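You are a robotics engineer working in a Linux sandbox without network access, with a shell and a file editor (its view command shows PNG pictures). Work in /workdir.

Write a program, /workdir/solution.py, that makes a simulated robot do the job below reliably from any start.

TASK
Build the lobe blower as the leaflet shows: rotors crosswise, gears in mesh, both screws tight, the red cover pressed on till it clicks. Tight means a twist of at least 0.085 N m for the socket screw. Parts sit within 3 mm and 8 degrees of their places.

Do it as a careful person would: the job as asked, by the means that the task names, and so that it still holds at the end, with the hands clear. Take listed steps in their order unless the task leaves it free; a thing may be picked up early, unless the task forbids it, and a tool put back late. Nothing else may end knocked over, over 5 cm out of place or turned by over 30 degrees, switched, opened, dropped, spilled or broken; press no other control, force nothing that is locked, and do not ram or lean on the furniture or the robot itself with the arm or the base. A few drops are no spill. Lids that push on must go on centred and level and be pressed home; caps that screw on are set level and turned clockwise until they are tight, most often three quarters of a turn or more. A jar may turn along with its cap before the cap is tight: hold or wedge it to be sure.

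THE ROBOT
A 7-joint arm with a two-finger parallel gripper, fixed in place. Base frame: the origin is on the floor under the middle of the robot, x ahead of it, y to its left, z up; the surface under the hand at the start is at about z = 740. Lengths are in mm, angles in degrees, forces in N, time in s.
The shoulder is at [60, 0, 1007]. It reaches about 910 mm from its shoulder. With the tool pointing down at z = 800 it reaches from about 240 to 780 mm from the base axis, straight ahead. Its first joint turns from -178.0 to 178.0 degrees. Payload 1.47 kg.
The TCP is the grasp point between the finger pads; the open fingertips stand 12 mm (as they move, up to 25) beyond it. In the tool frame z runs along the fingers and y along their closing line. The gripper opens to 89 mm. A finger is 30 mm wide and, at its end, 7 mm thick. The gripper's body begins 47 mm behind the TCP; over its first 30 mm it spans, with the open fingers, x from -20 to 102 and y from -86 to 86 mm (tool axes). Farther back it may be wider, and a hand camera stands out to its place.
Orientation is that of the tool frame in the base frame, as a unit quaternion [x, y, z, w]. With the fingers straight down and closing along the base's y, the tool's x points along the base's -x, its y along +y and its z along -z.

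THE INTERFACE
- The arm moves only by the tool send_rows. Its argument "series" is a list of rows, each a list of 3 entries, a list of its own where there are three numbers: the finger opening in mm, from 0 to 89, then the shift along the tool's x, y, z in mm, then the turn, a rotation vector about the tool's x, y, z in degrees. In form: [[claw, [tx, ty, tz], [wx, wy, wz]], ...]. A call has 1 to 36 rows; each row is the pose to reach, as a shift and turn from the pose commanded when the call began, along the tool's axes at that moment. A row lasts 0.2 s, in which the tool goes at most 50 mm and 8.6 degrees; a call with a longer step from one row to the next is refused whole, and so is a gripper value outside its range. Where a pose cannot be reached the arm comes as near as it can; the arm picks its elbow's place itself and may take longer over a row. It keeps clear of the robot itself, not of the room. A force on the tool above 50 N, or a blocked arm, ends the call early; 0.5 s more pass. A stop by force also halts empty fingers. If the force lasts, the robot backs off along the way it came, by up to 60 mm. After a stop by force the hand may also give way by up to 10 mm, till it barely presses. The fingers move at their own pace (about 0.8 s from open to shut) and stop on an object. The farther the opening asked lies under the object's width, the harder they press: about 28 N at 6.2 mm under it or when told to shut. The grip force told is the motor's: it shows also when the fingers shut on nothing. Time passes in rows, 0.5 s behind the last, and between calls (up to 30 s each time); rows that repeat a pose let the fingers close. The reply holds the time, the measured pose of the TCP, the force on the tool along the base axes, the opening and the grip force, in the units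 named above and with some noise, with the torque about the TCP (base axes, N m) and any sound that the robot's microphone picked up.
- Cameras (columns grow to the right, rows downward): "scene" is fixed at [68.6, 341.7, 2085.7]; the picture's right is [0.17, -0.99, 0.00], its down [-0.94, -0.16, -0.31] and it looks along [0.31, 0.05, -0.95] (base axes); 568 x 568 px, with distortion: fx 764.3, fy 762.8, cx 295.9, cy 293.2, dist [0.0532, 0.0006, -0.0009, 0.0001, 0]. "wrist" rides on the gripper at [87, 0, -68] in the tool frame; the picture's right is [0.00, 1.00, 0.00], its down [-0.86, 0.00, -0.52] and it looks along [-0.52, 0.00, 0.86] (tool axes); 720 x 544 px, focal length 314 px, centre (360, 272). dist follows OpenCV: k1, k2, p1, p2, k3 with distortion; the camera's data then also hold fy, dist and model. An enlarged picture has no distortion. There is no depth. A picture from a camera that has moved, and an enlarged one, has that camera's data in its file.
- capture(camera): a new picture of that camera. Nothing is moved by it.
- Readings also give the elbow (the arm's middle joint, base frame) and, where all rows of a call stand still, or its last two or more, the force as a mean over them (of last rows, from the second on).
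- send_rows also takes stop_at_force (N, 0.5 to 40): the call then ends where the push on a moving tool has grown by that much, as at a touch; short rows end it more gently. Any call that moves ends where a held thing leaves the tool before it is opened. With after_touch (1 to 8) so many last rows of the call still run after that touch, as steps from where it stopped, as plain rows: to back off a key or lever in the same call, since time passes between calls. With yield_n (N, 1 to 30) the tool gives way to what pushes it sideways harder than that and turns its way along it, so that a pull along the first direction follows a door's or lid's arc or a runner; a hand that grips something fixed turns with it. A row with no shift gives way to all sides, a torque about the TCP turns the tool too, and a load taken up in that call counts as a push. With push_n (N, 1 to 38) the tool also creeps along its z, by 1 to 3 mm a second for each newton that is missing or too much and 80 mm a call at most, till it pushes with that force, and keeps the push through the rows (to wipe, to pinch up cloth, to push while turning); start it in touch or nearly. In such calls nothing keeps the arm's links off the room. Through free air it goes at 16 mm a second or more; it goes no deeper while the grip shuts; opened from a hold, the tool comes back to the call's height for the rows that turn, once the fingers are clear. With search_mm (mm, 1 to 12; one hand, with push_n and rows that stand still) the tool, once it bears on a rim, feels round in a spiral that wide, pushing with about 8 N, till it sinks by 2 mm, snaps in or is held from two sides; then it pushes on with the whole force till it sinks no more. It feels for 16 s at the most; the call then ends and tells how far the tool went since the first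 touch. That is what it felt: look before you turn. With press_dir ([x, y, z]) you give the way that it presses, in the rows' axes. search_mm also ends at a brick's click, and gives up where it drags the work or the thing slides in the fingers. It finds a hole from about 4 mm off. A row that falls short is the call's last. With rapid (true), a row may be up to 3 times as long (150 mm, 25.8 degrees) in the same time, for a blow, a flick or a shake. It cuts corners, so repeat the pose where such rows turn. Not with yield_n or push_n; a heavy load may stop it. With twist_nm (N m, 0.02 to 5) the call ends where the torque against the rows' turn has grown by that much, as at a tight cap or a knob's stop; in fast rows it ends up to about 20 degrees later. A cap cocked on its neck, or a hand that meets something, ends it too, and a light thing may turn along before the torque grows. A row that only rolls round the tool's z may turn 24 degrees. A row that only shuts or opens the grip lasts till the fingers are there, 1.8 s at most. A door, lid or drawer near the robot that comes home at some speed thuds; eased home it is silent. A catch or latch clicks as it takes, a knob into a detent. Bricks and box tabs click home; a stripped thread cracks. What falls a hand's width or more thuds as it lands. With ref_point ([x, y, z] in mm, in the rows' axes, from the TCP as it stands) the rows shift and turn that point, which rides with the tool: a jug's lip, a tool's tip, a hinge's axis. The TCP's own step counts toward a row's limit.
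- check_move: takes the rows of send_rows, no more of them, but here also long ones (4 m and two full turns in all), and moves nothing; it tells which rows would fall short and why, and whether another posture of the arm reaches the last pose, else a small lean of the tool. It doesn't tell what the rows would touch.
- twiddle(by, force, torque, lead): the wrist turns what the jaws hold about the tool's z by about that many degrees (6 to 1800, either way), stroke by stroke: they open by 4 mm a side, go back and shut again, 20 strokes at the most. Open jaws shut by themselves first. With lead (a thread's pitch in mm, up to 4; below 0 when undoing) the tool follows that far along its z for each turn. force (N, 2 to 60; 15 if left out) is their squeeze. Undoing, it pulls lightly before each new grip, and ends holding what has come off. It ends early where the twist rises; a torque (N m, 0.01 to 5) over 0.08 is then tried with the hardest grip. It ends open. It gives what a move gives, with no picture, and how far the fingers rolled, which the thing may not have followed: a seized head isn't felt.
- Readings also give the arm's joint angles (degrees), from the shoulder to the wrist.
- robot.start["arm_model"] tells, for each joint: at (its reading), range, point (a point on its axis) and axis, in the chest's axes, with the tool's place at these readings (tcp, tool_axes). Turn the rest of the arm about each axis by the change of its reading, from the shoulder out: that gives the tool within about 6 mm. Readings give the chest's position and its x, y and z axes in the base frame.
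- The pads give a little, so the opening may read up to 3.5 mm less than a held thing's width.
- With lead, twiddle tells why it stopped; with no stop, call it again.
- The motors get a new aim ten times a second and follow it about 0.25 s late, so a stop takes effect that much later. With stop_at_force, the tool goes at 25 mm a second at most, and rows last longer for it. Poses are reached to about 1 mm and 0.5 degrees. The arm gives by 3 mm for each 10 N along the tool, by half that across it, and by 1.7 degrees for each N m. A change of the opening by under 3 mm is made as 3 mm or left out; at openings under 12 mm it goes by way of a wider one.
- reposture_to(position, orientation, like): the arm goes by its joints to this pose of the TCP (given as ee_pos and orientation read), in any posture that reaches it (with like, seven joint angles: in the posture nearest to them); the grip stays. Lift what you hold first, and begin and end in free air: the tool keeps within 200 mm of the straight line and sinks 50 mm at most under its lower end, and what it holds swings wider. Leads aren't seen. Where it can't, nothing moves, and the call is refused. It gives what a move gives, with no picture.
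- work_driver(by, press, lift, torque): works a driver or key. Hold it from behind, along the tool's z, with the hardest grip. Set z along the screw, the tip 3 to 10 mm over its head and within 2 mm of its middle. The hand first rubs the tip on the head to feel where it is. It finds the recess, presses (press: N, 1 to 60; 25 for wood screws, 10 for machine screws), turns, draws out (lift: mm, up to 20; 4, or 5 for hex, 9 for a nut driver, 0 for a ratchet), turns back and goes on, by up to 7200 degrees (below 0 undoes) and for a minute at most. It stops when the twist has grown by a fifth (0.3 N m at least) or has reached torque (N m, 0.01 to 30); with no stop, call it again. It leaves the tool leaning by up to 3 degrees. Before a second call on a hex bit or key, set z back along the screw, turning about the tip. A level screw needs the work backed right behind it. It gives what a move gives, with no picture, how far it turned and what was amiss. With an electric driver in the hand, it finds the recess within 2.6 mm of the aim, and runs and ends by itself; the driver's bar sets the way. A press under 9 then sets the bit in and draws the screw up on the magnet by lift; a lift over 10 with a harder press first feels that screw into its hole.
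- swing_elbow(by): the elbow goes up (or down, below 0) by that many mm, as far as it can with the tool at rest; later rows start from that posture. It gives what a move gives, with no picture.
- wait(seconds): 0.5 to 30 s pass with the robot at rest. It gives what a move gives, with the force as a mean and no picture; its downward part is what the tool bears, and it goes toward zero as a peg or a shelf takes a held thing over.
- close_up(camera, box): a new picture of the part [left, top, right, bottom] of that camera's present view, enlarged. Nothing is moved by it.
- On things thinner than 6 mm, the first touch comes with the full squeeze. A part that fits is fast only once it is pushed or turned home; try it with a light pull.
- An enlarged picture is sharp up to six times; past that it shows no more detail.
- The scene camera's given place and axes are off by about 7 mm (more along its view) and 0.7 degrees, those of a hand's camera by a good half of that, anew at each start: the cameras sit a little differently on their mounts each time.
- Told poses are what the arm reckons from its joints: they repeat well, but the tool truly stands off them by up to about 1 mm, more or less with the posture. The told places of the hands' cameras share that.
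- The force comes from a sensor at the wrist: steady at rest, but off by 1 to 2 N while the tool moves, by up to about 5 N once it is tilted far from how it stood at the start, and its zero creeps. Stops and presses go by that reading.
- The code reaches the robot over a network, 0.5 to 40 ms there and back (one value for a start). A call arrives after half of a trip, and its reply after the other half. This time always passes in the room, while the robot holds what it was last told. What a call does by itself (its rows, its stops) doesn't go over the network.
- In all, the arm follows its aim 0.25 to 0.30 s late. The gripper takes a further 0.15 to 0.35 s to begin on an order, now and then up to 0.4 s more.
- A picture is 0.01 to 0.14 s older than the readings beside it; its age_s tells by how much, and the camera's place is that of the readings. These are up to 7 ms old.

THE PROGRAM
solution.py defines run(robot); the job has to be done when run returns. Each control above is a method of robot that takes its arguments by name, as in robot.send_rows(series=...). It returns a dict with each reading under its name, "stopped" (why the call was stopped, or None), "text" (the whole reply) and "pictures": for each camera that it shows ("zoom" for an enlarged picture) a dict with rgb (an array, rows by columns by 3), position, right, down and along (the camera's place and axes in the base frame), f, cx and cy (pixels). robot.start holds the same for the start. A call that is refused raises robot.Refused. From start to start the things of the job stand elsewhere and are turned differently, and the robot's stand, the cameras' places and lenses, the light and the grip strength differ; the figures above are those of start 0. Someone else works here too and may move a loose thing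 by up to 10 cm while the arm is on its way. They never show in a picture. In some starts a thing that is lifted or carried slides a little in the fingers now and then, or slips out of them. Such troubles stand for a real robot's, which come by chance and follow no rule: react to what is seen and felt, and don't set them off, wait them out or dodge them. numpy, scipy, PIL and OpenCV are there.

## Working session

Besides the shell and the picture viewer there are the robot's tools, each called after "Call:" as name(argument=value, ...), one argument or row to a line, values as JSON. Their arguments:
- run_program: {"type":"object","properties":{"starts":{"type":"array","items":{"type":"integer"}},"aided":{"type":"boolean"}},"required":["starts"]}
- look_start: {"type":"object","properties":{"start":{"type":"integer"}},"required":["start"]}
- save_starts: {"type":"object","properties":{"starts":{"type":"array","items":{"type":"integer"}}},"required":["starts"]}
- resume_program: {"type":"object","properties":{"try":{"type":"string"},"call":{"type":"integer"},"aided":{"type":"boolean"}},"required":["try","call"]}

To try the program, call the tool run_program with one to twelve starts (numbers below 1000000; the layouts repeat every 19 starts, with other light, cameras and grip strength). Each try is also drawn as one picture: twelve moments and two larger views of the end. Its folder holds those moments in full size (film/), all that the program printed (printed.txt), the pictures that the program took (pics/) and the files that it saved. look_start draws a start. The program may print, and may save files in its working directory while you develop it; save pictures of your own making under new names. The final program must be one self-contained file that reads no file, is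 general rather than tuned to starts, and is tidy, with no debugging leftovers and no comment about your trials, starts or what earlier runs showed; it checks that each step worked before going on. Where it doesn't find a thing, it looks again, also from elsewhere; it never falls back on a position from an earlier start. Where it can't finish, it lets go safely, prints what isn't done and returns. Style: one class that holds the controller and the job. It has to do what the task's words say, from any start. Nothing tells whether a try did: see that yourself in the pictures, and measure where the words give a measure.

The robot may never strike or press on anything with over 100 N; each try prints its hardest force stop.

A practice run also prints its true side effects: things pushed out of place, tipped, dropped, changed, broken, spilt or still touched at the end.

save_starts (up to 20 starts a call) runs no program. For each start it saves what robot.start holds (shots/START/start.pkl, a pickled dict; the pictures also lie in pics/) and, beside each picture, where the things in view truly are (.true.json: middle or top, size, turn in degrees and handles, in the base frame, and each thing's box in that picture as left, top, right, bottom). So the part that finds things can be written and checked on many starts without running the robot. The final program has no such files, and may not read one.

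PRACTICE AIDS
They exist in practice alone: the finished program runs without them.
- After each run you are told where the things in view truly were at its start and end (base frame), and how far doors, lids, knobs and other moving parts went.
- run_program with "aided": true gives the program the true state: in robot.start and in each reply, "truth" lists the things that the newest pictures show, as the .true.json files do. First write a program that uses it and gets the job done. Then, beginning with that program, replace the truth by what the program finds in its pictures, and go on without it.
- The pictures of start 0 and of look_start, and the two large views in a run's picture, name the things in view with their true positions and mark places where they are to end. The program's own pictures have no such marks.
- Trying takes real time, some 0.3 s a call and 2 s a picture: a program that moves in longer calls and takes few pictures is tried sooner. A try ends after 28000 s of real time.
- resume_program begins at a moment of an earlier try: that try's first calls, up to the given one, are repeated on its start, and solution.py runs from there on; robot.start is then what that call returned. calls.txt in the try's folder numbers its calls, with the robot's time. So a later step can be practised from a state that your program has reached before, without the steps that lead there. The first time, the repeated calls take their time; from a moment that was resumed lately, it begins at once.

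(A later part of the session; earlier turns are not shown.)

```bash
cd /workdir; cat src/g_job.py src/h_run.py
```

```text
    # -------------------------------------------------------------------------- handling

    def attempt(self, action, *arguments, tries=7):
        """Does a step, and takes it up again from a safe pose each time that something goes wrong."""
        for count in range(1, tries + 1):
            try:
                if count > 1:
                    self.back_off()
                if count == 4:
                    self.review()
                if count > 1 and self.held:
                    self.study_grip()
                return action(*arguments)
            except (RuntimeError, self.robot.Refused) as trouble:
                if count == tries:
                    raise
                print(f"Trying again, as {trouble}.")

    def review(self):
        """Looks at all loose things again, as any of them may have been moved."""
        if self.held:
            self.put_away()
        for thing in self.others():
            if thing.kind in GRASPS and thing.seat is None:
                self.find(thing)

    def back_off(self):
        """Frees the hand and takes it up, with what it holds."""
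        self.aim = self.tool
        if not self.held:
            self.set_opening(max(self.opening, self.reply["opening"] + 6))
        self.rise()

    def fetch(self, part, seats, sweep=0):
        """Takes a part so that it can go to all these seats, by way of a handier place if need be."""
        for _ in range(12):
            if self.held:
                if self.held is part and self.hold.fits and all(
                        self.best_seat(part.kind, seat, self.grip, self.width, self.cloud(), sweep)[0] > 0
                        for seat in seats):
                    return
                self.park()
            if part.lost:
                self.find(part)
            planned = part.pose
            grasp, self.opening = self.choose_grasp(part, seats, sweep)
            if tilt_of(part.pose) > 20:
                self.grasp(part, grasp)
                continue
            goal = part.pose @ inv(grasp.grip)
            top = self.above(goal)
            self.travel(next(self.free([self.above(goal @ flat(z=-apart(goal, top)[0]))]), top))
            if not self.spot(part):
                self.find(part)
            elif all(np.less(apart(planned, part.pose), (3, 5))):
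                self.grasp(part, grasp)
        raise RuntimeError(f"the {part.kind} couldn't be taken")

    def grasp(self, part, grasp):
        """Comes down on a part, takes hold of it and lifts it; for a thin one the fingertips first feel for the bench."""
        goal = part.pose @ inv(grasp.grip)
        part.failed.append(grasp.name)
        if apart(part.pose, part.home)[0] < 8 and tilt_of(part.pose) < 5:
            part.home = flat(*part.pose[:3, 3], yaw_of(part.home))
        self.travel(self.above(goal))
        part.lost = tilt_of(part.pose) > 10
        self.descend(shifted(goal, 2 * way_up(goal)))
        self.settle(goal, 0.6)
        if self.lowest(goal, self.opening) < 1.2:
            self.straight(shifted(goal, 2 * UP))
            tare = self.rest()
            self.press(shifted(goal, -2 * UP), 2.5, tare, 0.7)
            self.ease(tare)
            self.settle(shifted(goal, (self.tool[2, 3] + 0.4 - goal[2, 3]) * UP))
        self.set_opening(0)
        if not -4.5 < self.reply["opening"] - grasp.width < 3:
            raise RuntimeError(f"the fingers missed the {part.kind}")
        self.held, self.hold, self.width, part.lost = part, grasp, grasp.width, False
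        self.grip = righted(part.kind, shifted(grasp.grip, (inv(self.tool) @ part.pose - grasp.grip)[:3, 3] * (1, 0, 1)), -UP)
        self.rise()
        self.study_grip()

    def holding(self, pose, foot):
        """The tool's pose that has the held part over a pose, with its foot at this height over the bench."""
        return shifted(pose, (self.table + foot - pose[2, 3]) * UP) @ inv(self.grip)

    def hover(self, pose, foot):
        """Brings the held part straight down to just over a height; tells the load on the tool there."""
        self.travel(self.above(self.holding(pose, foot + 9), self.load()))
        self.descend(self.holding(pose, foot + 9))
        self.measure_grip()
        self.descend(self.holding(pose, foot + 4))
        self.settle(self.holding(pose, foot + 3))
        return self.rest()

    def descend(self, goal):
        """Goes straight to a pose near the parts, ready to stop at a touch."""
        if self.straight(goal, 5, stop_at_force=6) and apart(self.tool, goal)[0] > 3:
            raise RuntimeError("the hand met something on its way down")

    def lower(self, pose, way):
        """Puts the held part down at a pose, feeling its way in at each gate; tells how far short it stays."""
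        foot, entry = pose[2, 3] - self.table, way.entry * self.base.pose[:3, 0]
        tare = self.hover(shifted(pose, entry), [*way.gates, foot][0])
        for index, (gate, below) in enumerate(zip(way.gates, [*way.gates[1:], foot])):
            nudge, tare = self.feel_through(shifted(pose, entry * (index == 0)), gate, way, tare)
            pose = pose @ (flat(*nudge[:3, 3]) if self.held.kind in ("rotor", "gear") else nudge)
            if gate - below > 12 and way.push < 15:
                self.straight(self.holding(pose, below + 3), 3, stop_at_force=5)
        short = self.press(self.holding(pose, foot - 1.5), way.push, tare) - 1.5
        self.ease(tare)
        return short

    def feel_through(self, pose, gate, way, tare):
        """Tries the held part at and round a pose till it passes a gate; tells the nudge that did it and the free load.

        While the part is still free of everything, the grip on it is measured afresh after each round."""
        across, outside = unit(self.grip[1, :3] * (1, 1, 0)), gate == way.gates[0]
        rounds = nudges(way.twist, across)[:4 if outside else 2] if self.hold.fits else [swings(across)]
        for index, tries in enumerate(rounds):
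            if index and outside:
                self.rise()
                self.study_grip()
                tare = self.hover(pose, gate)
            for nudge in tries:
                self.straight(self.holding(pose @ nudge, self.held.pose[2, 3] - self.table))
                if self.press(self.holding(pose @ nudge, gate - way.depth), way.feel, tare, min(way.feel / 4, 2), 170) < 1:
                    return nudge, tare
                self.straight(shifted(self.tool, 2.5 * UP))
        raise RuntimeError(f"the {self.held.kind} doesn't go in")

    def release(self):
        """Opens the fingers and takes them up and away."""
        self.held = None
        self.set_opening(self.width + 6)
        self.rise()

    def park(self):
        """Stands the held part in its rack or on the bench, lets it tip upright there, or else lays it down."""
        part = self.held
        self.study_grip()
        for tilt in (90,) if self.hold.tilt == 90 else (*TIPPING.get(part.kind, (0,)), 90):
            pose = self.parking(part, self.spots(part, tilt == 90), self.grip, self.width, tilt)
            if pose is not None:
                break
        else:
            raise RuntimeError(f"there is no place to put the {part.kind}")
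        gates = [MODELS[RACKS[part.kind]].height] if part.kind in RACKS and not tilt else []
        if gates:
            hole = SimpleNamespace(kind=HOLES[part.kind], pose=flat(*pose[:2, 3], self.table + gates[0]))
            self.travel(self.above(pose @ inv(self.grip), self.load()))
            self.spot(hole)
            pose = shifted(pose, (hole.pose - pose)[:3, 3] * (1, 1, 0))
        if self.lower(pose, way_in(gates, 3 if self.hold.fits else 2.5, 4)) > 4:
            raise RuntimeError(f"the {part.kind} doesn't come down")
        part.pose, part.lost = pose, tilt > 0
        self.release()

    def put_away(self):
        """Parks the held part or, if that fails, sets it down over the nearest free spot."""
        try:
            self.park()
        except (RuntimeError, self.robot.Refused):
            self.back_off()
            if self.held:
                azimuth, radius = polar([*self.spots(self.held), self.tool][0])[:2]
                self.travel(self.above(from_polar(azimuth, radius, self.table, polar(self.tool)[3]), self.load()))
                self.set_down()

    def set_down(self):
        """Lets the held part go on whatever is under it."""
        self.aim = self.tool
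        self.straight(shifted(self.tool, -self.lowest(self.tool, self.width, self.load()) * UP), 5, stop_at_force=4)
        self.held.lost = True
        self.release()

    # -------------------------------------------------------------------------- building

    def sight_base(self, tool):
        """Measures the base afresh from beside the pose in which the hand is to work."""
        ahead = heading(yaw_of(tool))
        tool = self.above(shifted(tool, (self.base.pose[:3, 3] - tool[:3, 3]) * (1, 1, 0)), self.load())
        places = [(-30, 110), (-30, -110), (-100, 0)]
        if not self.held or MODELS[self.held.kind].solids[0, 3] < 20:
            places.insert(0, (-50, 0))
        poses = [shifted(tool, x * ahead + y * np.cross(UP, ahead) + rise * UP) for rise in (8, 25) for x, y in places]
        for pose in islice(self.free(poses), 2):
            self.travel(pose)
            if self.spot(self.base):
                break
        else:
            self.find(self.base, self.tool[2, 3] - self.table + 40)

    def seat_for(self, seat, sweep=0):
        """The pose in which the held part best goes to a seat on the base, after a fresh look at the base."""
        for fresh in (False, True):
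            worth, pose = self.best_seat(self.held.kind, self.base.pose @ seat, self.grip, self.width, self.cloud(), sweep)
            if worth < 0:
                raise RuntimeError(f"the {self.held.kind} can't reach its place as it is held")
            if not fresh:
                self.sight_base(pose @ inv(self.grip))
        return pose

    def install(self, step):
        """Puts a part in its place on the base, presses it home and makes sure that it sits there."""
        if step.part is None:
            step.part = min((thing for thing in self.things if thing.kind == step.kind and thing.seat is None),
                            key=lambda thing: (thing.lost, apart(thing.pose, self.base.pose)[0]))
        part = step.part
        step.doubts += part.seat is not None
        if step.doubts > 1:
            self.sight_base(self.tool)
            part.seat, part.lost, step.doubts = None, not np.isfinite(self.standing(part, step.seat)), 0
        if part.seat is None:
            self.fetch(part, [self.base.pose @ step.drop])
            pose = self.seat_for(step.drop)
            self.clicked = False
            short = self.lower(pose, step.way)
            if step.kind == "screw" and not -1.2 < short < 4:
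                raise RuntimeError("the screw doesn't meet its thread")
            if short > 1.5 and step.kind != "screw" and step.tips is None:
                if short > 10 or self.standing(part, step.seat) > 1.3:
                    raise RuntimeError(f"the {step.kind} doesn't go home")
                short = 0
            if step.kind == "casing":
                self.draw_near()
            part.seat = step.seat
            part.pose = self.base.pose @ shifted(step.drop, max(short, 0) * UP)
            self.release()
        if step.kind in ("bearing", "dowel"):
            return self.press_home(part, step.tips)
        if step.kind == "screw":
            self.run_down(part)
        if self.sits(part):
            return
        if step.tips is not None:
            self.press_home(part, step.tips)
        if step.tips is None or not self.sits(part):
            raise RuntimeError(f"the {step.kind} doesn't sit in its place")

    def draw_near(self):
        """Slides the base by the casing towards the robot, if the far screw would be out of the key's reach."""
        azimuth, radius = max((polar(self.base.pose @ flat(*hole))[:2] for hole in SCREW_HOLES), key=lambda p: p[1])
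        cloud = self.cloud(*(thing for thing in self.things if thing is self.base or thing.seat is not None))
        for way in np.arange(min(radius - 660, 42), 8, -5):
            shift = -way * heading(azimuth)
            if gap(moved(inv(shifted(self.base.pose, shift)), cloud), MODELS["base"].solids).min() > 12:
                start = self.tool
                for _ in range(2):
                    self.straight(shifted(self.aim, shift - (self.tool - start)[:3, 3] * (1, 1, 0)), 3, stop_at_force=35)
                self.straight(self.tool)
                self.move_base(shifted(self.base.pose, (self.tool[:3, 3] - start[:3, 3]) * (1, 1, 0)))
                return

    def standing(self, part, seat):
        """How far over a seat on the base a part shows from where the hand is; infinite if it doesn't show."""
        seat = self.base.pose @ seat
        view = self.close_up(part, 12)
        rises = np.arange(-2, 16, 0.5)
        rise = rises[match(view, self.eye, part.kind, seat, rises[:, None] * UP, 0.5)[0].argmax()]
        pose, agree = max((fit([view], self.eye, part.kind, shifted(seat, start * UP), (0.4, 0.4, 2, 0.3, 0.3, 1), (1.5, 0.7))
                           for start in (rise, 0)), key=lambda found: found[1])
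        return pose[2, 3] - seat[2, 3] if agree > 0.45 else np.inf

    def sits(self, part):
        """Whether a part shows in its place; the cover also has to have clicked."""
        if part.kind == "cover" and not self.clicked:
            return False
        rise = self.standing(part, part.seat)
        if rise > 1.3:
            self.sight_base(self.tool)
            rise = min(rise, self.standing(part, part.seat))
        if np.isfinite(rise):
            part.pose = self.base.pose @ shifted(part.seat, rise * (rise > 1.3) * UP)
        return rise < (2.5 if part.kind == "rotor" else 1.3)

    def over(self, part, height, yaw, opening):
        """The upright tool pose with the fingertips on a part's axis, this high over the bench."""
        return flat(*part.pose[:2, 3], self.table + height + fingertip(opening), yaw) @ FINGERS_DOWN

    def press_home(self, part, opening):
        """Presses a part down with the fingertips till it bears on its seat."""
        top = part.seat[2, 3] + MODELS[part.kind].height
        goal = self.over(part, top, yaw_of(self.tool), opening)
        near = shifted(goal, (max(part.pose[2, 3] - self.table - part.seat[2, 3], 0) + 4) * UP)
        self.opening = opening
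        self.travel(self.above(goal))
        self.rest()
        self.straight(near, 5, stop_at_force=5)
        self.settle(self.aim)
        tare = self.rest()
        self.press(shifted(goal, 0.5 * UP), 44, tare, 1.3)
        force = 44 if part.kind == "cover" and not self.clicked else min(self.wrench[2] - tare[2] + 6, 44)
        short = self.press(shifted(goal, -2.5 * UP), force, tare, 1.3) - 2.5
        missing = short < -2 and self.wrench[2] - tare[2] < 3
        self.ease(tare)
        part.pose = self.base.pose @ shifted(part.seat, max(short, 0) * UP)
        self.rise()
        if missing or short > 1.5:
            raise RuntimeError(f"the {part.kind} doesn't bear on its seat")

    # ---------------------------------------------------------------------------- screws

    def roll(self, pose_at, start, end, **options):
        """Runs through the poses for angles from start to end, which differ by a turn about the tool's z."""
        angles = np.linspace(start, end, int(abs(end - start) / 22) + 2)
        return self.send([pose_at(angle) for angle in (*angles[1:], end)], **options)

    def run_down(self, screw):
        """Turns a screw in with the fingers till its head is down, opening them only where they clear the boss."""
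        side = yaw_of(self.base.pose) + np.degrees(np.arctan2(SCREW_HOLES[1][1], SCREW_HOLES[1][0] - PITCH))
        stroke, start = max(((stroke, side + turn) for stroke in (90, 180, 270) for turn in range(0, 360, 90)
                             if self.can_turn([self.over(screw, 84, side + turn - part, 10) for part in range(0, stroke + 1, 45)])),
                            default=(0, 0))
        if not stroke:
            raise RuntimeError("the screw is out of the fingers' reach")
        self.opening = 16.0
        self.travel(self.above(self.over(screw, 84, start, 10)))
        left, stops = min(screw.pose[2, 3] - self.table - screw.seat[2, 3], 8), 0
        while stops < 2 and left > -2.5:
            height = 73.2 + np.clip(left - 1.8, 0, 4)
            self.straight(self.over(screw, height, start, 10), 4, stop_at_force=8)
            self.settle(self.over(screw, height, start, 10), 0.6)
            self.set_opening(0)
            if not 6 < self.reply["opening"] < 13:
                raise RuntimeError("the fingers missed the screw")
            stopped = self.roll(lambda angle: self.over(screw, max(height - (start - angle) / 360, 73), angle, 10),
                                start, start - stroke, twist_nm=0.06)
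            turned = (start + 5 - yaw_of(self.tool)) % 360 - 5
            left, stops = left - turned / 360, stops + 1 if stopped and turned < 90 else int(stopped)
            self.set_opening(16)
            self.straight(self.over(screw, 84, start - turned, 10))
            self.roll(lambda angle: self.over(screw, 84, angle, 10), start - turned, start)
        screw.pose = self.base.pose @ screw.seat
        self.rise()

    @staticmethod
    def can_turn(poses):
        arms = [posture(pose) for pose in poses]
        return all(arms) and abs(np.diff([arm.joints[6] for arm in arms])).max() < 180

    def tighten(self, key, screw):
        """Sets the key into a screw's head and turns it clockwise till the screw is tight."""
        sockets = [self.base.pose @ shifted(part.seat, 56 * UP) for part in self.things if part.kind == "screw"]
        self.fetch(key, sockets, KEY_SWEEP)
        seat = self.seat_for(shifted(screw.seat, 56 * UP), KEY_SWEEP)
        for nudge in sum(nudges(0, heading(90)), []):
            tare = self.hover(seat @ nudge, 77)
            self.press(self.holding(seat @ nudge, 70), 6, tare, 1.5)
            tight = self.stroke()
            self.straight(shifted(self.aim, 10 * UP), 4)
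            if tight:
                return self.rise()
        raise RuntimeError("the key doesn't take the screw")

    def stroke(self):
        """Turns the key clockwise through its sweep; tells whether it met a tight screw.

        The sensor's zero wanders as the hand turns, so a twist counts only if it falls off on the way back."""
        free, turned = self.turn_key(0), 0
        while turned < KEY_SWEEP:
            peak, turned = self.turn_key(-4), turned + 4
            if peak - free > TIGHT:
                free, last = peak, np.inf
                while last - free > 15:
                    last, free, turned = free, self.turn_key(4), turned - 4
                    if peak - free > 0.75 * TIGHT:
                        return True
        self.turn_key(4)
        return False

    def turn_key(self, angle):
        """Turns the key about its bit and tells the twist on it."""
        axis = flat(*self.held.pose[:3, 3])
        goal = axis @ flat(yaw=angle) @ inv(axis) @ self.aim
        self.send([between(self.aim, goal, 0.5)] + [goal] * 3)
        return self.wrench[5] + np.cross(self.tool[:3, 3] - axis[:3, 3], self.wrench[:3])[2]

    def put_back(self, key):
        """Returns the key to its rack."""
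        self.fetch(key, [key.home])
        self.park()

    # ------------------------------------------------------------------------------- run

    def build(self):
        """Does the whole job; where it can't, it lets go and prints what is left."""
        lower_works, screws, upper_works = plan()
        tasks = [("find the parts", self.survey, ())]
        tasks += [(f"fit a {step.kind}", self.install, (step,)) for step in lower_works + screws]
        tasks += [("tighten a screw", lambda step: self.tighten(self.the("key"), step.part), (step,)) for step in screws]
        tasks += [("put the key back", lambda: self.put_back(self.the("key")), ())]
        tasks += [(f"fit a {step.kind}", self.install, (step,)) for step in upper_works]
        for index, (_, action, arguments) in enumerate(tasks):
            try:
                self.attempt(action, *arguments)
            except (RuntimeError, self.robot.Refused) as trouble:
                print(f"Giving up, as {trouble}. Not done: {', '.join(task[0] for task in tasks[index:])}.")
                break
        else:
            print("The blower is built.")
        self.withdraw()

    def withdraw(self):
        """Puts down what is still held and takes the hand clear."""
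        for action in (self.back_off, self.put_away, self.set_down):
            try:
                if self.held or action == self.back_off:
                    action()
            except (RuntimeError, self.robot.Refused) as trouble:
                print(f"Letting go another way, as {trouble}.")
        self.straight(shifted(self.tool, 60 * UP))


def run(robot):
    BlowerBuilder(robot).build()
```

```bash
cd /workdir; cat src/e_class.py; cat src/f_look.py
```

```text
# ---------------------------------------------------------------------------------- the job


class BlowerBuilder:
    """Drives the robot and builds the blower. A step that doesn't work raises RuntimeError."""

    def __init__(self, robot):
        self.robot = robot
        self.eye = EYE
        self.eye_offsets = []
        self.table = 740.0
        self.things = []
        self.base = None
        self.overview = []
        self.held = self.hold = self.grip = self.width = None
        self.opening = 89.0
        self.clicked = False
        self.read(robot.start)
        self.aim = self.tool

    # ---------------------------------------------------------------------------- moving

    def read(self, reply):
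        self.reply = reply
        self.tool = frame(reply["ee_pos"], Rotation.from_quat(reply["orientation"]).as_rotvec(degrees=True))
        self.wrench = np.r_[reply["wrist_force"], 1000 * np.array(reply["wrist_torque"])]
        self.clicked |= bool(re.search(r"heard:.*(snap|click)", reply.get("text", "")))
        if self.held:
            self.held.pose = self.tool @ self.grip
            if reply["opening"] < 0.45 * self.width or "left the tool" in (reply.get("stopped") or ""):
                part, self.held, self.aim = self.held, None, self.tool
                part.pose, part.lost = flat(*part.pose[:2, 3], self.table), True
                raise RuntimeError(f"the {part.kind} slipped out of the fingers")

    def send(self, poses, **options):
        """Runs through tool poses, one a row; tells whether the robot stopped before their end."""
        for first in range(0, len(poses), 36):
            part = poses[first:first + 36]
            steps = [inv(self.aim) @ pose for pose in part]
            rows = [[float(self.opening), step[:3, 3].tolist(), turn_of(step).tolist()] for step in steps]
            self.read(self.robot.send_rows(series=rows, **options))
            self.aim = self.tool if self.reply["stopped"] else part[-1]
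            if self.reply["stopped"]:
                return True
        return False

    def straight(self, goal, step=30.0, **options):
        distance, angle = apart(self.aim, goal)
        count = int(max(distance / step, angle / 8)) + 1
        return self.send([between(self.aim, goal, k / count) for k in range(1, count + 1)] + [goal], **options)

    def rest(self):
        """Stands still for a moment and tells the load on the tool."""
        self.send([self.aim] * 2)
        return self.wrench

    def working_point(self):
        """The foot of what is held, or else the fingertips, in tool axes."""
        return self.grip[:3, 3] if self.held else fingertip(self.opening) * UP

    def worth_correcting(self, error):
        """An error of the tool's pose, with a tilt too small for the joints put as a shift of the working point."""
        if norm(error[3:]) > np.radians(0.7):
            return error
        return np.r_[error[:3] + np.cross(error[3:], self.tool[:3, :3] @ self.working_point()), 0, 0, 0]

    def settle(self, goal, tolerance=0.4):
        """Corrects what is left between the told pose and the goal."""
        for _ in range(5):
            error = self.worth_correcting(offset_of(self.tool, goal))
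            if norm(error[:2]) < tolerance and abs(error[2]) < 2 * tolerance and not error[3:].any():
                break
            self.aim = with_offset(goal, 0.8 * error)
            self.straight(goal)

    def press(self, goal, force, tare, step=2.0, moment=np.inf):
        """Pushes straight down to goal, or till the push reaches force; tells how far short it stopped.

        It also stops at a moment that would turn the held part between the fingers. The arm gives sideways
        and tips under load, so each step aims off by what it is about to give."""
        give, stuck = compliance(goal), 0.0
        push = np.r_[UP, np.cross(goal[:3, :3] @ self.working_point(), UP)]
        slack = self.worth_correcting(offset_of(self.tool, self.aim) - give @ (self.wrench - tare))
        for _ in range(70):
            borne, height = self.wrench - tare, self.tool[2, 3]
            turning = (borne[3:] - np.cross(goal[:3, :3] @ self.hold.pinch, borne[:3])) @ goal[:3, 1]
            if height - goal[2, 3] < 0.3 or borne[2] > force or norm(borne[:3]) > 46 or borne[2] > 2 and abs(turning) > moment:
                break
            slack += 0.6 * self.worth_correcting(offset_of(self.tool, self.aim) - give @ borne - slack)
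            slack[2] = height - self.aim[2, 3] - (give @ push)[2] * borne[2]
            stride = step * (1 + 0.6 * (stuck > 0.8)) if stuck > 0.3 else min(step, height - goal[2, 3] + 0.2)
            target = shifted(goal, (height - (1 - stuck) * stride - goal[2, 3]) * UP)
            wanted = min(borne[2] + stuck * stride / give[2, 2], force + 1.5) * push
            command = with_offset(target, -give @ wanted - slack)
            if self.send([between(self.aim, command, 0.5), command, command]):
                break
            stuck = np.clip(1 - (height - self.tool[2, 3]) / stride, 0, 1)
        return self.tool[2, 3] - goal[2, 3]

    def ease(self, tare):
        """Takes the load off the tool where it stands."""
        self.straight(with_offset(self.aim, compliance(self.tool) @ (self.wrench - tare) * 0.5), 8)
        self.straight(self.tool, 8)

    def set_opening(self, opening):
        self.opening = float(np.clip(opening, 0, 89))
        self.rest()

    def rise(self):
        """Goes straight up till the hand and its load are clear of the parts."""
        goal = self.above(self.tool, self.load())
        self.aim = self.tool
        self.straight(between(self.tool, goal, min(1, 25 / max(apart(self.tool, goal)[0], 1))), 6)
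        self.straight(goal, 20)

    def repose(self, goal):
        """Goes to a pose by the joints, and so into the posture that the plans count on."""
        self.read(self.robot.reposture_to(position=goal[:3, 3].tolist(), like=posture(goal).joints.tolist(),
                                          orientation=Rotation.from_matrix(goal[:3, :3]).as_quat().tolist()))
        self.aim = goal

    def travel(self, goal):
        """Goes to a pose in free air, round all that is known."""
        route = self.route(self.tool, goal, self.load())
        if route is None:
            raise RuntimeError("there is no free way")
        if self.send(route) or apart(self.tool, goal)[0] > 15:
            raise RuntimeError("the arm was stopped on its way")
        if abs(self.reply["joint angles"][2]) > 10:
            self.read(self.robot.swing_elbow(by=80))
        self.settle(goal, 1.5)

    # -------------------------------------------------------------------------- planning

    def load(self):
        return self.held and (self.held.kind, self.grip)

    def the(self, kind):
        return next(thing for thing in self.things if thing.kind == kind)

    def others(self, *without):
        """The things on the bench whose places are known."""
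        return [thing for thing in self.things if not thing.lost and not any(thing is t for t in (self.held, *without))]

    def cloud(self, *without):
        """Points on all that stands on the bench."""
        return np.vstack([np.zeros((1, 3))] + [moved(t.pose, MODELS[t.kind].points) for t in self.others(*without)])

    def lowest(self, tool, opening, load=None):
        """Height over the bench of the lowest point of the hand and its load."""
        carried = moved(tool @ load[1], MODELS[load[0]].points)[:, 2].min() if load else np.inf
        return min(underside(tool, opening), carried) - self.table

    def above(self, tool, load=None):
        """The pose straight above, from which the hand and its load can travel."""
        tops = [t.pose[2, 3] + MODELS[t.kind].height + 8 - self.table for t in self.others()
                if t.kind != "leaflet" and norm(t.pose[:2, 3] - tool[:2, 3]) < 70]
        return shifted(tool, max(max([CRUISE] + tops) - self.lowest(tool, 20, load), 0) * way_up(tool))

    def room(self, tool, opening, cloud, load=None):
        """Least distance of the arm, the hand and its load from the cloud; negative out of reach."""
        arm = posture(tool)
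        if arm is None:
            return -99.0
        least, local = 30.0, moved(inv(tool), cloud)
        near = local[(abs(local - (20, 0, -135)) < (120, 120, 195)).all(1)]
        if len(near):
            least = min(least, gap(near, hand(round(opening))).min())
        if load:
            local, shape = moved(inv(load[1]), local), MODELS[load[0]]
            near = local[norm(local, axis=1) < shape.size + 30]
            if len(near):
                least = min(least, gap(near, shape.solids).min())
        tall = cloud[cloud[:, 2] > min(arm.wrist[2], arm.elbow[2]) - 110]
        if len(tall):
            link = np.linspace(arm.elbow, arm.wrist, 10)
            least = min(least, norm(tall[:, None] - link, axis=2).min() - 80)
        return least

    def berth(self, kind, pose, grip, opening, cloud):
        """The hand's room when it holds a part at a pose, and on the way straight up from there."""
        tool = pose @ inv(grip)
        top = self.above(tool, (kind, grip))
        if not posture(tool) or not posture(top) or self.lowest(tool, opening - 8) < 0.4:
            return -99.0
        least = self.room(tool, opening, cloud)
        if least < 0:
            return least
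        return min(least, *(self.room(between(tool, top, share), opening, cloud) for share in (0.2, 0.5, 1)))

    def best_seat(self, kind, seat, grip, width, cloud, sweep=0, period=None):
        """Of the turns in which a part suits its seat, the handiest one and its worth; negative if none will do.

        With sweep the hand also needs room to turn clockwise that far."""
        best = (-1.0, seat)
        for turn in range(0, 360, period or (15 if sweep else MODELS[kind].period or 15)):
            poses = [flat(*seat[:3, 3], turn - part) @ frame(-seat[:3, 3]) @ seat for part in np.unique(np.linspace(0, sweep, 4))]
            arms = [posture(pose @ inv(grip)) for pose in poses]
            if not all(arms) or np.ptp([arm.joints[6] for arm in arms]) > 180:
                continue
            strain = max(abs(arm.joints[6]) / 150 + abs(arm.joints[4]) / 40 + 20 / arm.joints[5] for arm in arms)
            if 9 - strain > best[0]:
                room = min(self.berth(kind, pose, grip, width + 6, cloud) for pose in poses)
                if room > 0.4:
                    best = max(best, (min(room, 4) + 5 - strain, poses[0]), key=lambda choice: choice[0])
        return best

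    def route(self, start, goal, load=None):
        """Rows that lead from start to goal: straight on if that is free, else higher up and nearer in."""
        cloud, opening = self.cloud(), self.width if load else max(self.opening, self.reply["opening"])
        first, last = polar(start), polar(goal)
        ends = [self.room(pose, opening, cloud, load) for pose in (start, goal)]
        needed = min(14, min(ends) - 1) if min(ends) > -90 else 5
        floor = min(self.lowest(start, opening, load), self.lowest(goal, opening, load), CRUISE) - 8
        for radius, rise in sorted(product((900, 620, 540, 460, 380), (0, 30, 70, 120, 200)),
                                   key=lambda way: way[1] + 0.3 * (900 - way[0])):
            for keep in (1, 0):
                stations = [first, last]
                for index, end in ((1, first), (-1, last)):
                    if rise or radius < 900:
                        over = end * (1, 1, 1, 1, keep, keep)
                        over[1:3] = min(end[1], radius), max(first[2], last[2]) + rise
                        stations.insert(index, over)
                rows = self.rows_through(stations)
                checks = [between(a, b, share) for a, b in zip(rows, rows[1:]) for share in (0.5, 1)]
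                if all(map(posture, checks[3:])) and all(
                        self.lowest(pose, opening, load) > floor and self.room(pose, opening, cloud, load) > needed
                        for pose in checks[3::5] + checks[3:]):
                    return rows[1:]
        return None

    @staticmethod
    def rows_through(stations):
        rows = [from_polar(*stations[0])]
        for start, end in zip(stations, stations[1:]):
            fine = [from_polar(*values) for values in np.linspace(start, end, 9)]
            count = int(8 * max(max(d / 40, a / 8) for d, a in map(apart, fine, fine[1:]))) + 1
            rows += [from_polar(*values) for values in np.linspace(start, end, count + 1)[1:]] + fine[-1:]
        return rows

    def choose_grasp(self, part, seats, sweep=0):
        """The grasp and opening with which a part can go to its seats, or else be put down in a handier way."""
        cloud, tilt, options = self.cloud(part), tilt_of(part.pose), []
        near = cloud[norm(cloud[:, :2] - part.pose[:2, 3], axis=1) < 400]
        ways = (GRASPS[part.kind] if tilt < 40 else []) + (rescues(part.kind, part.pose, self.table) if tilt > 10 else [])
        for grasp in ways:
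            tool = part.pose @ inv(grasp.grip)
            if posture(tool) and tool[2, 2] < -0.45 and abs(tool[2, 1]) < 0.6:
                options.append((grasp.cost + abs(polar(tool)[3] - polar(self.tool)[3]) / 150
                                + abs(posture(tool).joints[6]) / 150 + 4 * part.failed.count(grasp.name), grasp))
        racked = part.kind in RACKS and tilt < 10 and apart(part.pose, part.home)[0] < 15
        for aim in ("seat",) if racked else ("seat", "stand", "lay"):
            best, spots = (np.inf,), [] if aim == "seat" else self.spots(part, aim == "lay")
            for cost, grasp in sorted(options, key=lambda option: option[0]):
                if cost > best[0] - 2 or aim == "seat" and not grasp.fits or (aim == "lay") != (grasp.tilt == 90):
                    continue
                for extra, enough in ((16, 6), (8, 0.8), (4, 0.8)):
                    opening = min(grasp.width + extra, 89)
                    room = self.berth(part.kind, part.pose, grasp.grip, opening, near)
                    if room > enough or room < -90:
                        break
                cost += 2 * (10 - min(room, 10)) + (extra < 16) + 4 * (extra < 8)
                if room < 0.8 or cost > best[0] - 2:
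                    continue
                if aim == "seat":
                    worth = min(self.best_seat(part.kind, seat, grasp.grip, grasp.width, cloud, sweep)[0]
                                for seat in seats)
                else:
                    held = righted(part.kind, grasp.grip, -UP)
                    worth = -1 if self.parking(part, spots, held, grasp.width, grasp.tilt) is None else 7
                if worth > 0 and cost + 9 - worth < best[0]:
                    best = (cost + 9 - worth, grasp, opening)
            if len(best) > 1:
                return best[1:]
        part.lost = True
        raise RuntimeError(f"there is no way to take the {part.kind}")
< truncated lines 279-324 >
....size).max(), 1 / 6, 1) / 2
            middle = np.clip((low + high) / 2, half, LENS.size - half)
            box = np.r_[middle - half, middle + half].round().astype(int).tolist()
            picture = self.robot.close_up(camera="wrist", box=box)["pictures"]["zoom"]
        axes = Rotation.from_matrix(np.c_[picture["right"], picture["down"], picture["along"]])
        told = frame(picture["position"], axes.as_rotvec(degrees=True)) @ inv(EYE)
        self.eye_offsets.append(self.tool[:3, 3] - told[:3, 3])
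        tool = shifted(told, np.median(self.eye_offsets, axis=0))
        return make_view(picture, tool, self.blockers(tool, thing))

    def blockers(self, tool, thing=None):
        """The posed solids that can stand between the camera and a thing."""
        found = [(tool, hand(round(min(self.reply["opening"] + 1, 89)))[:10])]
        if self.held and self.held is not thing:
            found.append((tool @ self.grip, MODELS[self.held.kind].solids))
        return found + [(other.pose, MODELS[other.kind].solids) for other in self.others(thing)]

    def close_up(self, thing, margin=8.0):
        box = moved(thing.pose, corners(MODELS[thing.kind].solids).reshape(-1, 3))
        return self.picture(np.vstack([box + margin * heading(angle) for angle in range(0, 360, 45)]), thing)

    def free(self, poses):
        """Those of the tool poses that are well clear of everything and that the arm can get to."""
        cloud = self.cloud()
        return (pose for pose in poses if self.room(pose, self.width if self.held else self.opening, cloud, self.load()) > 10
                and self.route(self.tool, pose, self.load()) is not None)

    def vantages(self, point, height, spins, back=-25):
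        """Free tool poses from which the camera sees a point, the nearest first; back makes the view more oblique."""
        azimuth, radius = polar(flat(*point))[:2]
        poses = [from_polar(azimuth, np.clip(radius, 300, 650) - inward, self.table + height, spin) @ flat(back)
                 for inward in (0, 70, 140) for spin in sorted(spins, key=lambda spin: abs(spin - polar(self.tool)[3]))]
        return self.free(pose for pose in poses
                         if (abs(project(LENS, pose @ self.eye, point) - LENS.centre) < 0.85 * LENS.centre).all())

    def look_round(self, point, height, spins, back, radius=None):
        """Pictures of a point from several sides, enlarged if the radius that matters is given."""
        views, ring = [], radius and np.array([point + radius * heading(angle) for angle in range(0, 360, 45)])
        for spin in spins[::1 if polar(self.tool)[3] < 0 else -1]:
            for pose in islice(self.vantages(point, height, (spin, spin + 20, spin - 20), back), 1):
                self.travel(pose)
                views.append(self.picture(ring))
        return views

    def scan(self, spin=90):
        """Pictures of the whole bench from high up, taken round the robot both ways till the bench ends."""
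        views, first = [], np.clip(polar(self.tool)[0], -75, 75)
        for way in (-1, 1):
            for azimuth in np.arange(first + 25 * (way > 0), 101 * way, 25 * way):
                self.travel(from_polar(azimuth, 500, self.table + 340, spin))
                views.append(self.picture())
                ray = [[from_polar(azimuth + 10 * way, radius, self.table, 0)[:3, 3] for radius in range(250, 850, 20)]]
                if likeness(views[-1:], self.eye, "bench", np.array(ray)).mean() < 0.05:
                    break
        return views

    def sightings(self, views, kind, area=BENCH, count=4):
        """What may be standing things of a kind in the pictures, other than those that are known, best first."""
        others = [thing for thing in self.others() if RACKS.get(thing.kind) != kind]
        if kind in RACKS:
            racks = [thing for thing in others if thing.kind == RACKS[kind]]
            others = [thing for thing in others if thing.kind == kind]
            if kind != "key":
                return [pin for rack in racks for pin in pins(views, self.eye, kind, rack)
                        if all(apart(pin.pose, other.pose)[0] > 15 for other in others)][:count]
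        return [thing for thing in candidates(views, self.eye, kind, self.table, area, others, count) if thing.merit > 0.04]

    def take_stock(self, kinds):
        """Notes where the things of these kinds stand; those that don't show count as lost."""
        for kind in kinds:
            self.things = [thing for thing in self.things if thing.kind != kind]
            found = self.sightings(self.overview, kind, count=STOCK[kind] + 3)
            for index in range(STOCK[kind]):
                pose = found[index].pose if index < len(found) else flat(*self.tool[:2, 3], self.table)
                self.things.append(SimpleNamespace(kind=kind, pose=pose, home=pose, lost=index >= len(found),
                                                   seat=None, failed=[]))

    def survey(self):
        """Finds all things on the bench."""
        self.straight(shifted(self.tool, max(self.table + 360 - self.tool[2, 3], 0) * UP))
        self.repose(from_polar(np.clip(polar(self.tool)[0], -75, 75), 500, self.table + 340, 90))
        for spin in (90, -90):
            self.overview += self.scan(spin)
            if self.eye is EYE:
                self.take_stock(["leaflet", "base", "key"])
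                self.base = self.the("base")
                self.calibrate()
            self.take_stock([kind for kind in STOCK if kind != "base"])
            if not any(thing.lost for thing in self.things):
                return
        for thing in self.things:
            if thing.lost and thing.kind != "leaflet":
                self.find(thing)
                thing.home = thing.pose

    def calibrate(self):
        """Finds how the camera truly sits on the hand from views of the base with the hand turned and leaned."""
        self.find(self.base, 190)
        middle, views = moved(self.base.pose, (0, 0, 25)), []
        azimuth = polar(self.base.pose)[0]
        for spin, lean, height, back in ((-150, 0, 130, 0), (-75, 0, 130, 0), (0, 0, 130, 0), (75, 0, 130, 0),
                                         (150, 0, 130, 0), (90, 0, 200, 90), (90, -25, 135, 40), (90, 20, 135, -40),
                                         (-90, 0, 120, 70), (-90, 20, 135, -40)):
            poses = [flat(*middle + (height + rise) * UP - inward * heading(azimuth) - back * heading(azimuth + spin),
                          azimuth + spin) @ FINGERS_DOWN @ frame(turn=(0, lean, 0))
                     for inward, rise in product((0, 40, 80, 120), (0, 30))]
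            for pose in islice(self.free(poses), 1):
                self.travel(pose)
                views.append(self.close_up(self.base, 14))
        eye, pose, error = fit_eye(views, self.eye, self.base.pose)
        if len(views) < 5 or error > 0.25:
            raise RuntimeError("the camera couldn't be calibrated")
        self.eye, self.table = eye, pose[2, 3]
        self.base.pose = flat(*pose[:3, 3], yaw_of(pose) + 90 * (1 - out_side(views, eye, pose)))

    def spot(self, thing, reach=8.0):
        """Measures a thing from where the hand is; tells whether it is there."""
        view, kind, shape = self.close_up(thing, reach + 5), thing.kind, MODELS[thing.kind]
        turn = np.clip(300 / shape.size, 1.5, 4) * (shape.period > 0)
        pose, lean = thing.pose, 1.5 if kind in RACKS or tilt_of(thing.pose) > 2 else 0.02
        for share in (1, 0.3):
            turns = np.unique(np.arange(-3, 4) * turn * share)
            pose = align([view], self.eye, kind, pose, reach * share, turns, reach * share / 7)[1]
        spread = (2, 2, 0.2 if self.eye is not EYE else 4, lean, lean, turn + 0.01)
        pose, agree = max((fit([view], self.eye, kind, pose @ flat(yaw=tooth), spread, (1.5, 0.7), inv(pose) @ flat(*pose[:3, 3]))
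                           for tooth in range(0, 180, 20 if kind == "gear" else 180)), key=lambda found: found[1])
        if agree < 0.55:
            return False
        if thing is self.base:
            self.move_base(pose)
        thing.pose, thing.lost = pose, False
        return True

    def move_base(self, pose):
        """Notes a new pose of the base and of all that is fitted to it."""
        shift = pose @ inv(self.base.pose)
        for thing in self.things:
            if thing is self.base or thing.seat is not None:
                thing.pose = shift @ thing.pose

    def inspect(self, thing, height=150, looks=2):
        """Goes to look at a thing, from more than one side if need be; tells whether it is there."""
        for spins in islice(((-90, -45, 0, 45, 90), (-135, 135), (0,)), looks):
            for pose in islice(self.vantages(thing.pose[:3, 3], height, spins), 1):
                self.travel(pose)
                if self.spot(thing, 12):
                    return True
        return False

    def find(self, thing, height=150):
        """Makes sure where a thing is: looks at its place, then round that place, then all over the bench."""
        if not self.held:
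            self.opening = 89.0
        if not thing.lost and tilt_of(thing.pose) < 20 and self.inspect(thing, height):
            return
        thing.lost, place = True, thing.pose[:3, 3].copy()
        for spin, enough in ((None, 3), (90, 3), (-90, 1.5)):
            views = self.scan(spin) if spin else self.look_round(place, 250, (-100, 0, 100), 50)
            area = BENCH if spin else [(centre - 200, centre + 200) for centre in place[:2]]
            if views and (self.recognise_part(thing, views, area, enough) if thing.kind in RESTS
                          else self.recognise_fixture(thing, views, area)):
                return
        raise RuntimeError(f"the {thing.kind} is nowhere to be seen")

    def recognise_fixture(self, thing, views, area):
        """Takes a close look at what may be the base or a rack in the pictures; tells whether it was found."""
        yaw = yaw_of(thing.pose)
        for sighting in self.sightings(views, thing.kind, area)[:2]:
            if thing is self.base:
                self.move_base(sighting.pose @ flat(yaw=180 * (abs(wrap(yaw_of(sighting.pose) - yaw)) > 90)))
            else:
                thing.pose = sighting.pose
            if self.inspect(thing, 190, 1):
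                return True
        return False

    def recognise_part(self, part, views, area, enough):
        """Looks from all sides at what may be a lost part, however it lies; tells whether it was found."""
        kind, cloud, ways = part.kind, self.cloud(), []
        alike = [other for other in self.others() if other.kind == kind]
        guesses = strays(views, self.eye, kind, self.table, area, self.others())
        if kind in RACKS:
            guesses += self.sightings(views, kind, area)[:1]
        guesses.sort(key=lambda guess: min(norm((guess.pose - part.pose)[:2, 3]), 250) / 1500 - guess.merit)
        for _ in range(6):
            if not guesses or ways and ways[0].agree > 0.6 and ways[0].evidence > 4.5:
                break
            place = middle_of(kind, guesses[0].pose)
            here = [guess.pose for guess in guesses if norm(middle_of(kind, guess.pose) - place) < 30]
            guesses = [guess for guess in guesses if norm(middle_of(kind, guess.pose) - place) >= 30]
            radius = norm(MODELS[kind].points - MODELS[kind].middle, axis=1).max() + 20
            close = self.look_round(place, 150, (-135, -45, 45, 135), 25, radius)
            under = cloud[norm(cloud[:, :2] - place[:2], axis=1) < 10, 2]
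            if len(close) > 1:
                ways += [way for way in make_out(close, self.eye, kind, here[:3], {self.table, max([self.table, *under])})
                         if not any(overlap(kind, way.pose, other) for other in alike if other.seat is None)]
                ways.sort(key=lambda way: -way.evidence)
        if ways and ways[0].agree > 0.5 and ways[0].evidence > enough:
            part.pose, part.lost = ways[0].pose, False
        return not part.lost

    def measure_grip(self, clear=False):
        """Finds how the held part sits in the fingers now; tells whether it could be made out.

        One picture hardly tells a shift along the line of sight, so the part is taken to have stayed, settled,
        slid straight up or down, or slid and turned. Unless the bench behind it is clear, a change is doubted."""
        kind, view = self.held.kind, self.close_up(self.held, 20 if clear else 14)
        start, pads = view.tool @ self.grip, view.tool @ frame(self.hold.pinch)
        pivot = inv(start) @ pads @ frame(turn=(0, np.degrees(np.arctan2(pads[2, 0], pads[2, 2])), 0))
        firm, trusted, merit, support = self.hold.fits, clear and self.hold.fits, -1.0, []
        slides, turns = np.arange(-10, 10.1, 0.5), np.r_[-30:31] if firm else np.r_[-90:-30:3, -30:30, 30:91:3]
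        for turns, slides, spread, doubt, enough in (
                ([0], [0], (0.05, 0.3, 0.05, 0.2, 0.03, 0.2), 0, 2),
                ([0], [0], (0.7, 0.3, 0.05, 0.3, 0.7, 1), -0.05 if trusted else 0.05, 2 if firm else 0.5),
                ([0], slides, (0.05, 0.3, 2, 0.3, 0.15, 1), 0.05, 2 if firm else 0.5),
                (turns, slides, (0.15, 0.3, 1, 0.3, 2, 1), 0.1 if trusted else 0.15, 0.85 if trusted else 0.5)):
            if merit > enough:
                break
            guess = slid(view, self.eye, kind, start, pivot, turns, slides)
            spread = np.array(spread) * (1 if clear else (1, 0.2, 1, 0.2, 1, 1))
            fitted, share = fit([view], self.eye, kind, guess, spread, (1.5, 0.7), pivot)
            support.append(crosswise(view, self.eye, kind, fitted))
            drift = max(abs((moved(fitted, point) - moved(start, point)) @ (start @ pivot)[:3, 0])
                        for point in (pivot[:3, 3], np.zeros(3)))
            worth = support[-1][0] / max(support[0][1], support[-1][1], 1) - doubt - 0.06 * drift * (len(slides) == 1)
            if worth > merit and (len(slides) == 1 or np.dot(apart(start, fitted), (1, 0.4)) > 2):
                pose, agree, merit = fitted, share, worth
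        if agree > 0.45:
            self.grip = inv(view.tool) @ pose
        return agree > 0.45

    def study_grip(self):
        """Takes the held part up to where bare bench shows behind it, and measures there how it is held."""
        cloud, top = self.cloud(), self.above(self.tool, self.load())
        shape = project(LENS, self.eye, moved(self.grip, MODELS[self.held.kind].points))

        def clutter(pose):
            behind = project(LENS, pose @ self.eye, cloud)
            return ((behind > shape.min(0) - 8) & (behind < shape.max(0) + 8)).all(1).sum() + apart(pose, top)[0] / 10

        poses = [top] + [shifted(top, way * heading(angle) + 15 * UP) for way in (45, 90, 140) for angle in range(0, 360, 45)]
        self.travel(next(self.free(sorted(poses, key=clutter)), top))
        self.measure_grip(clear=True)
```

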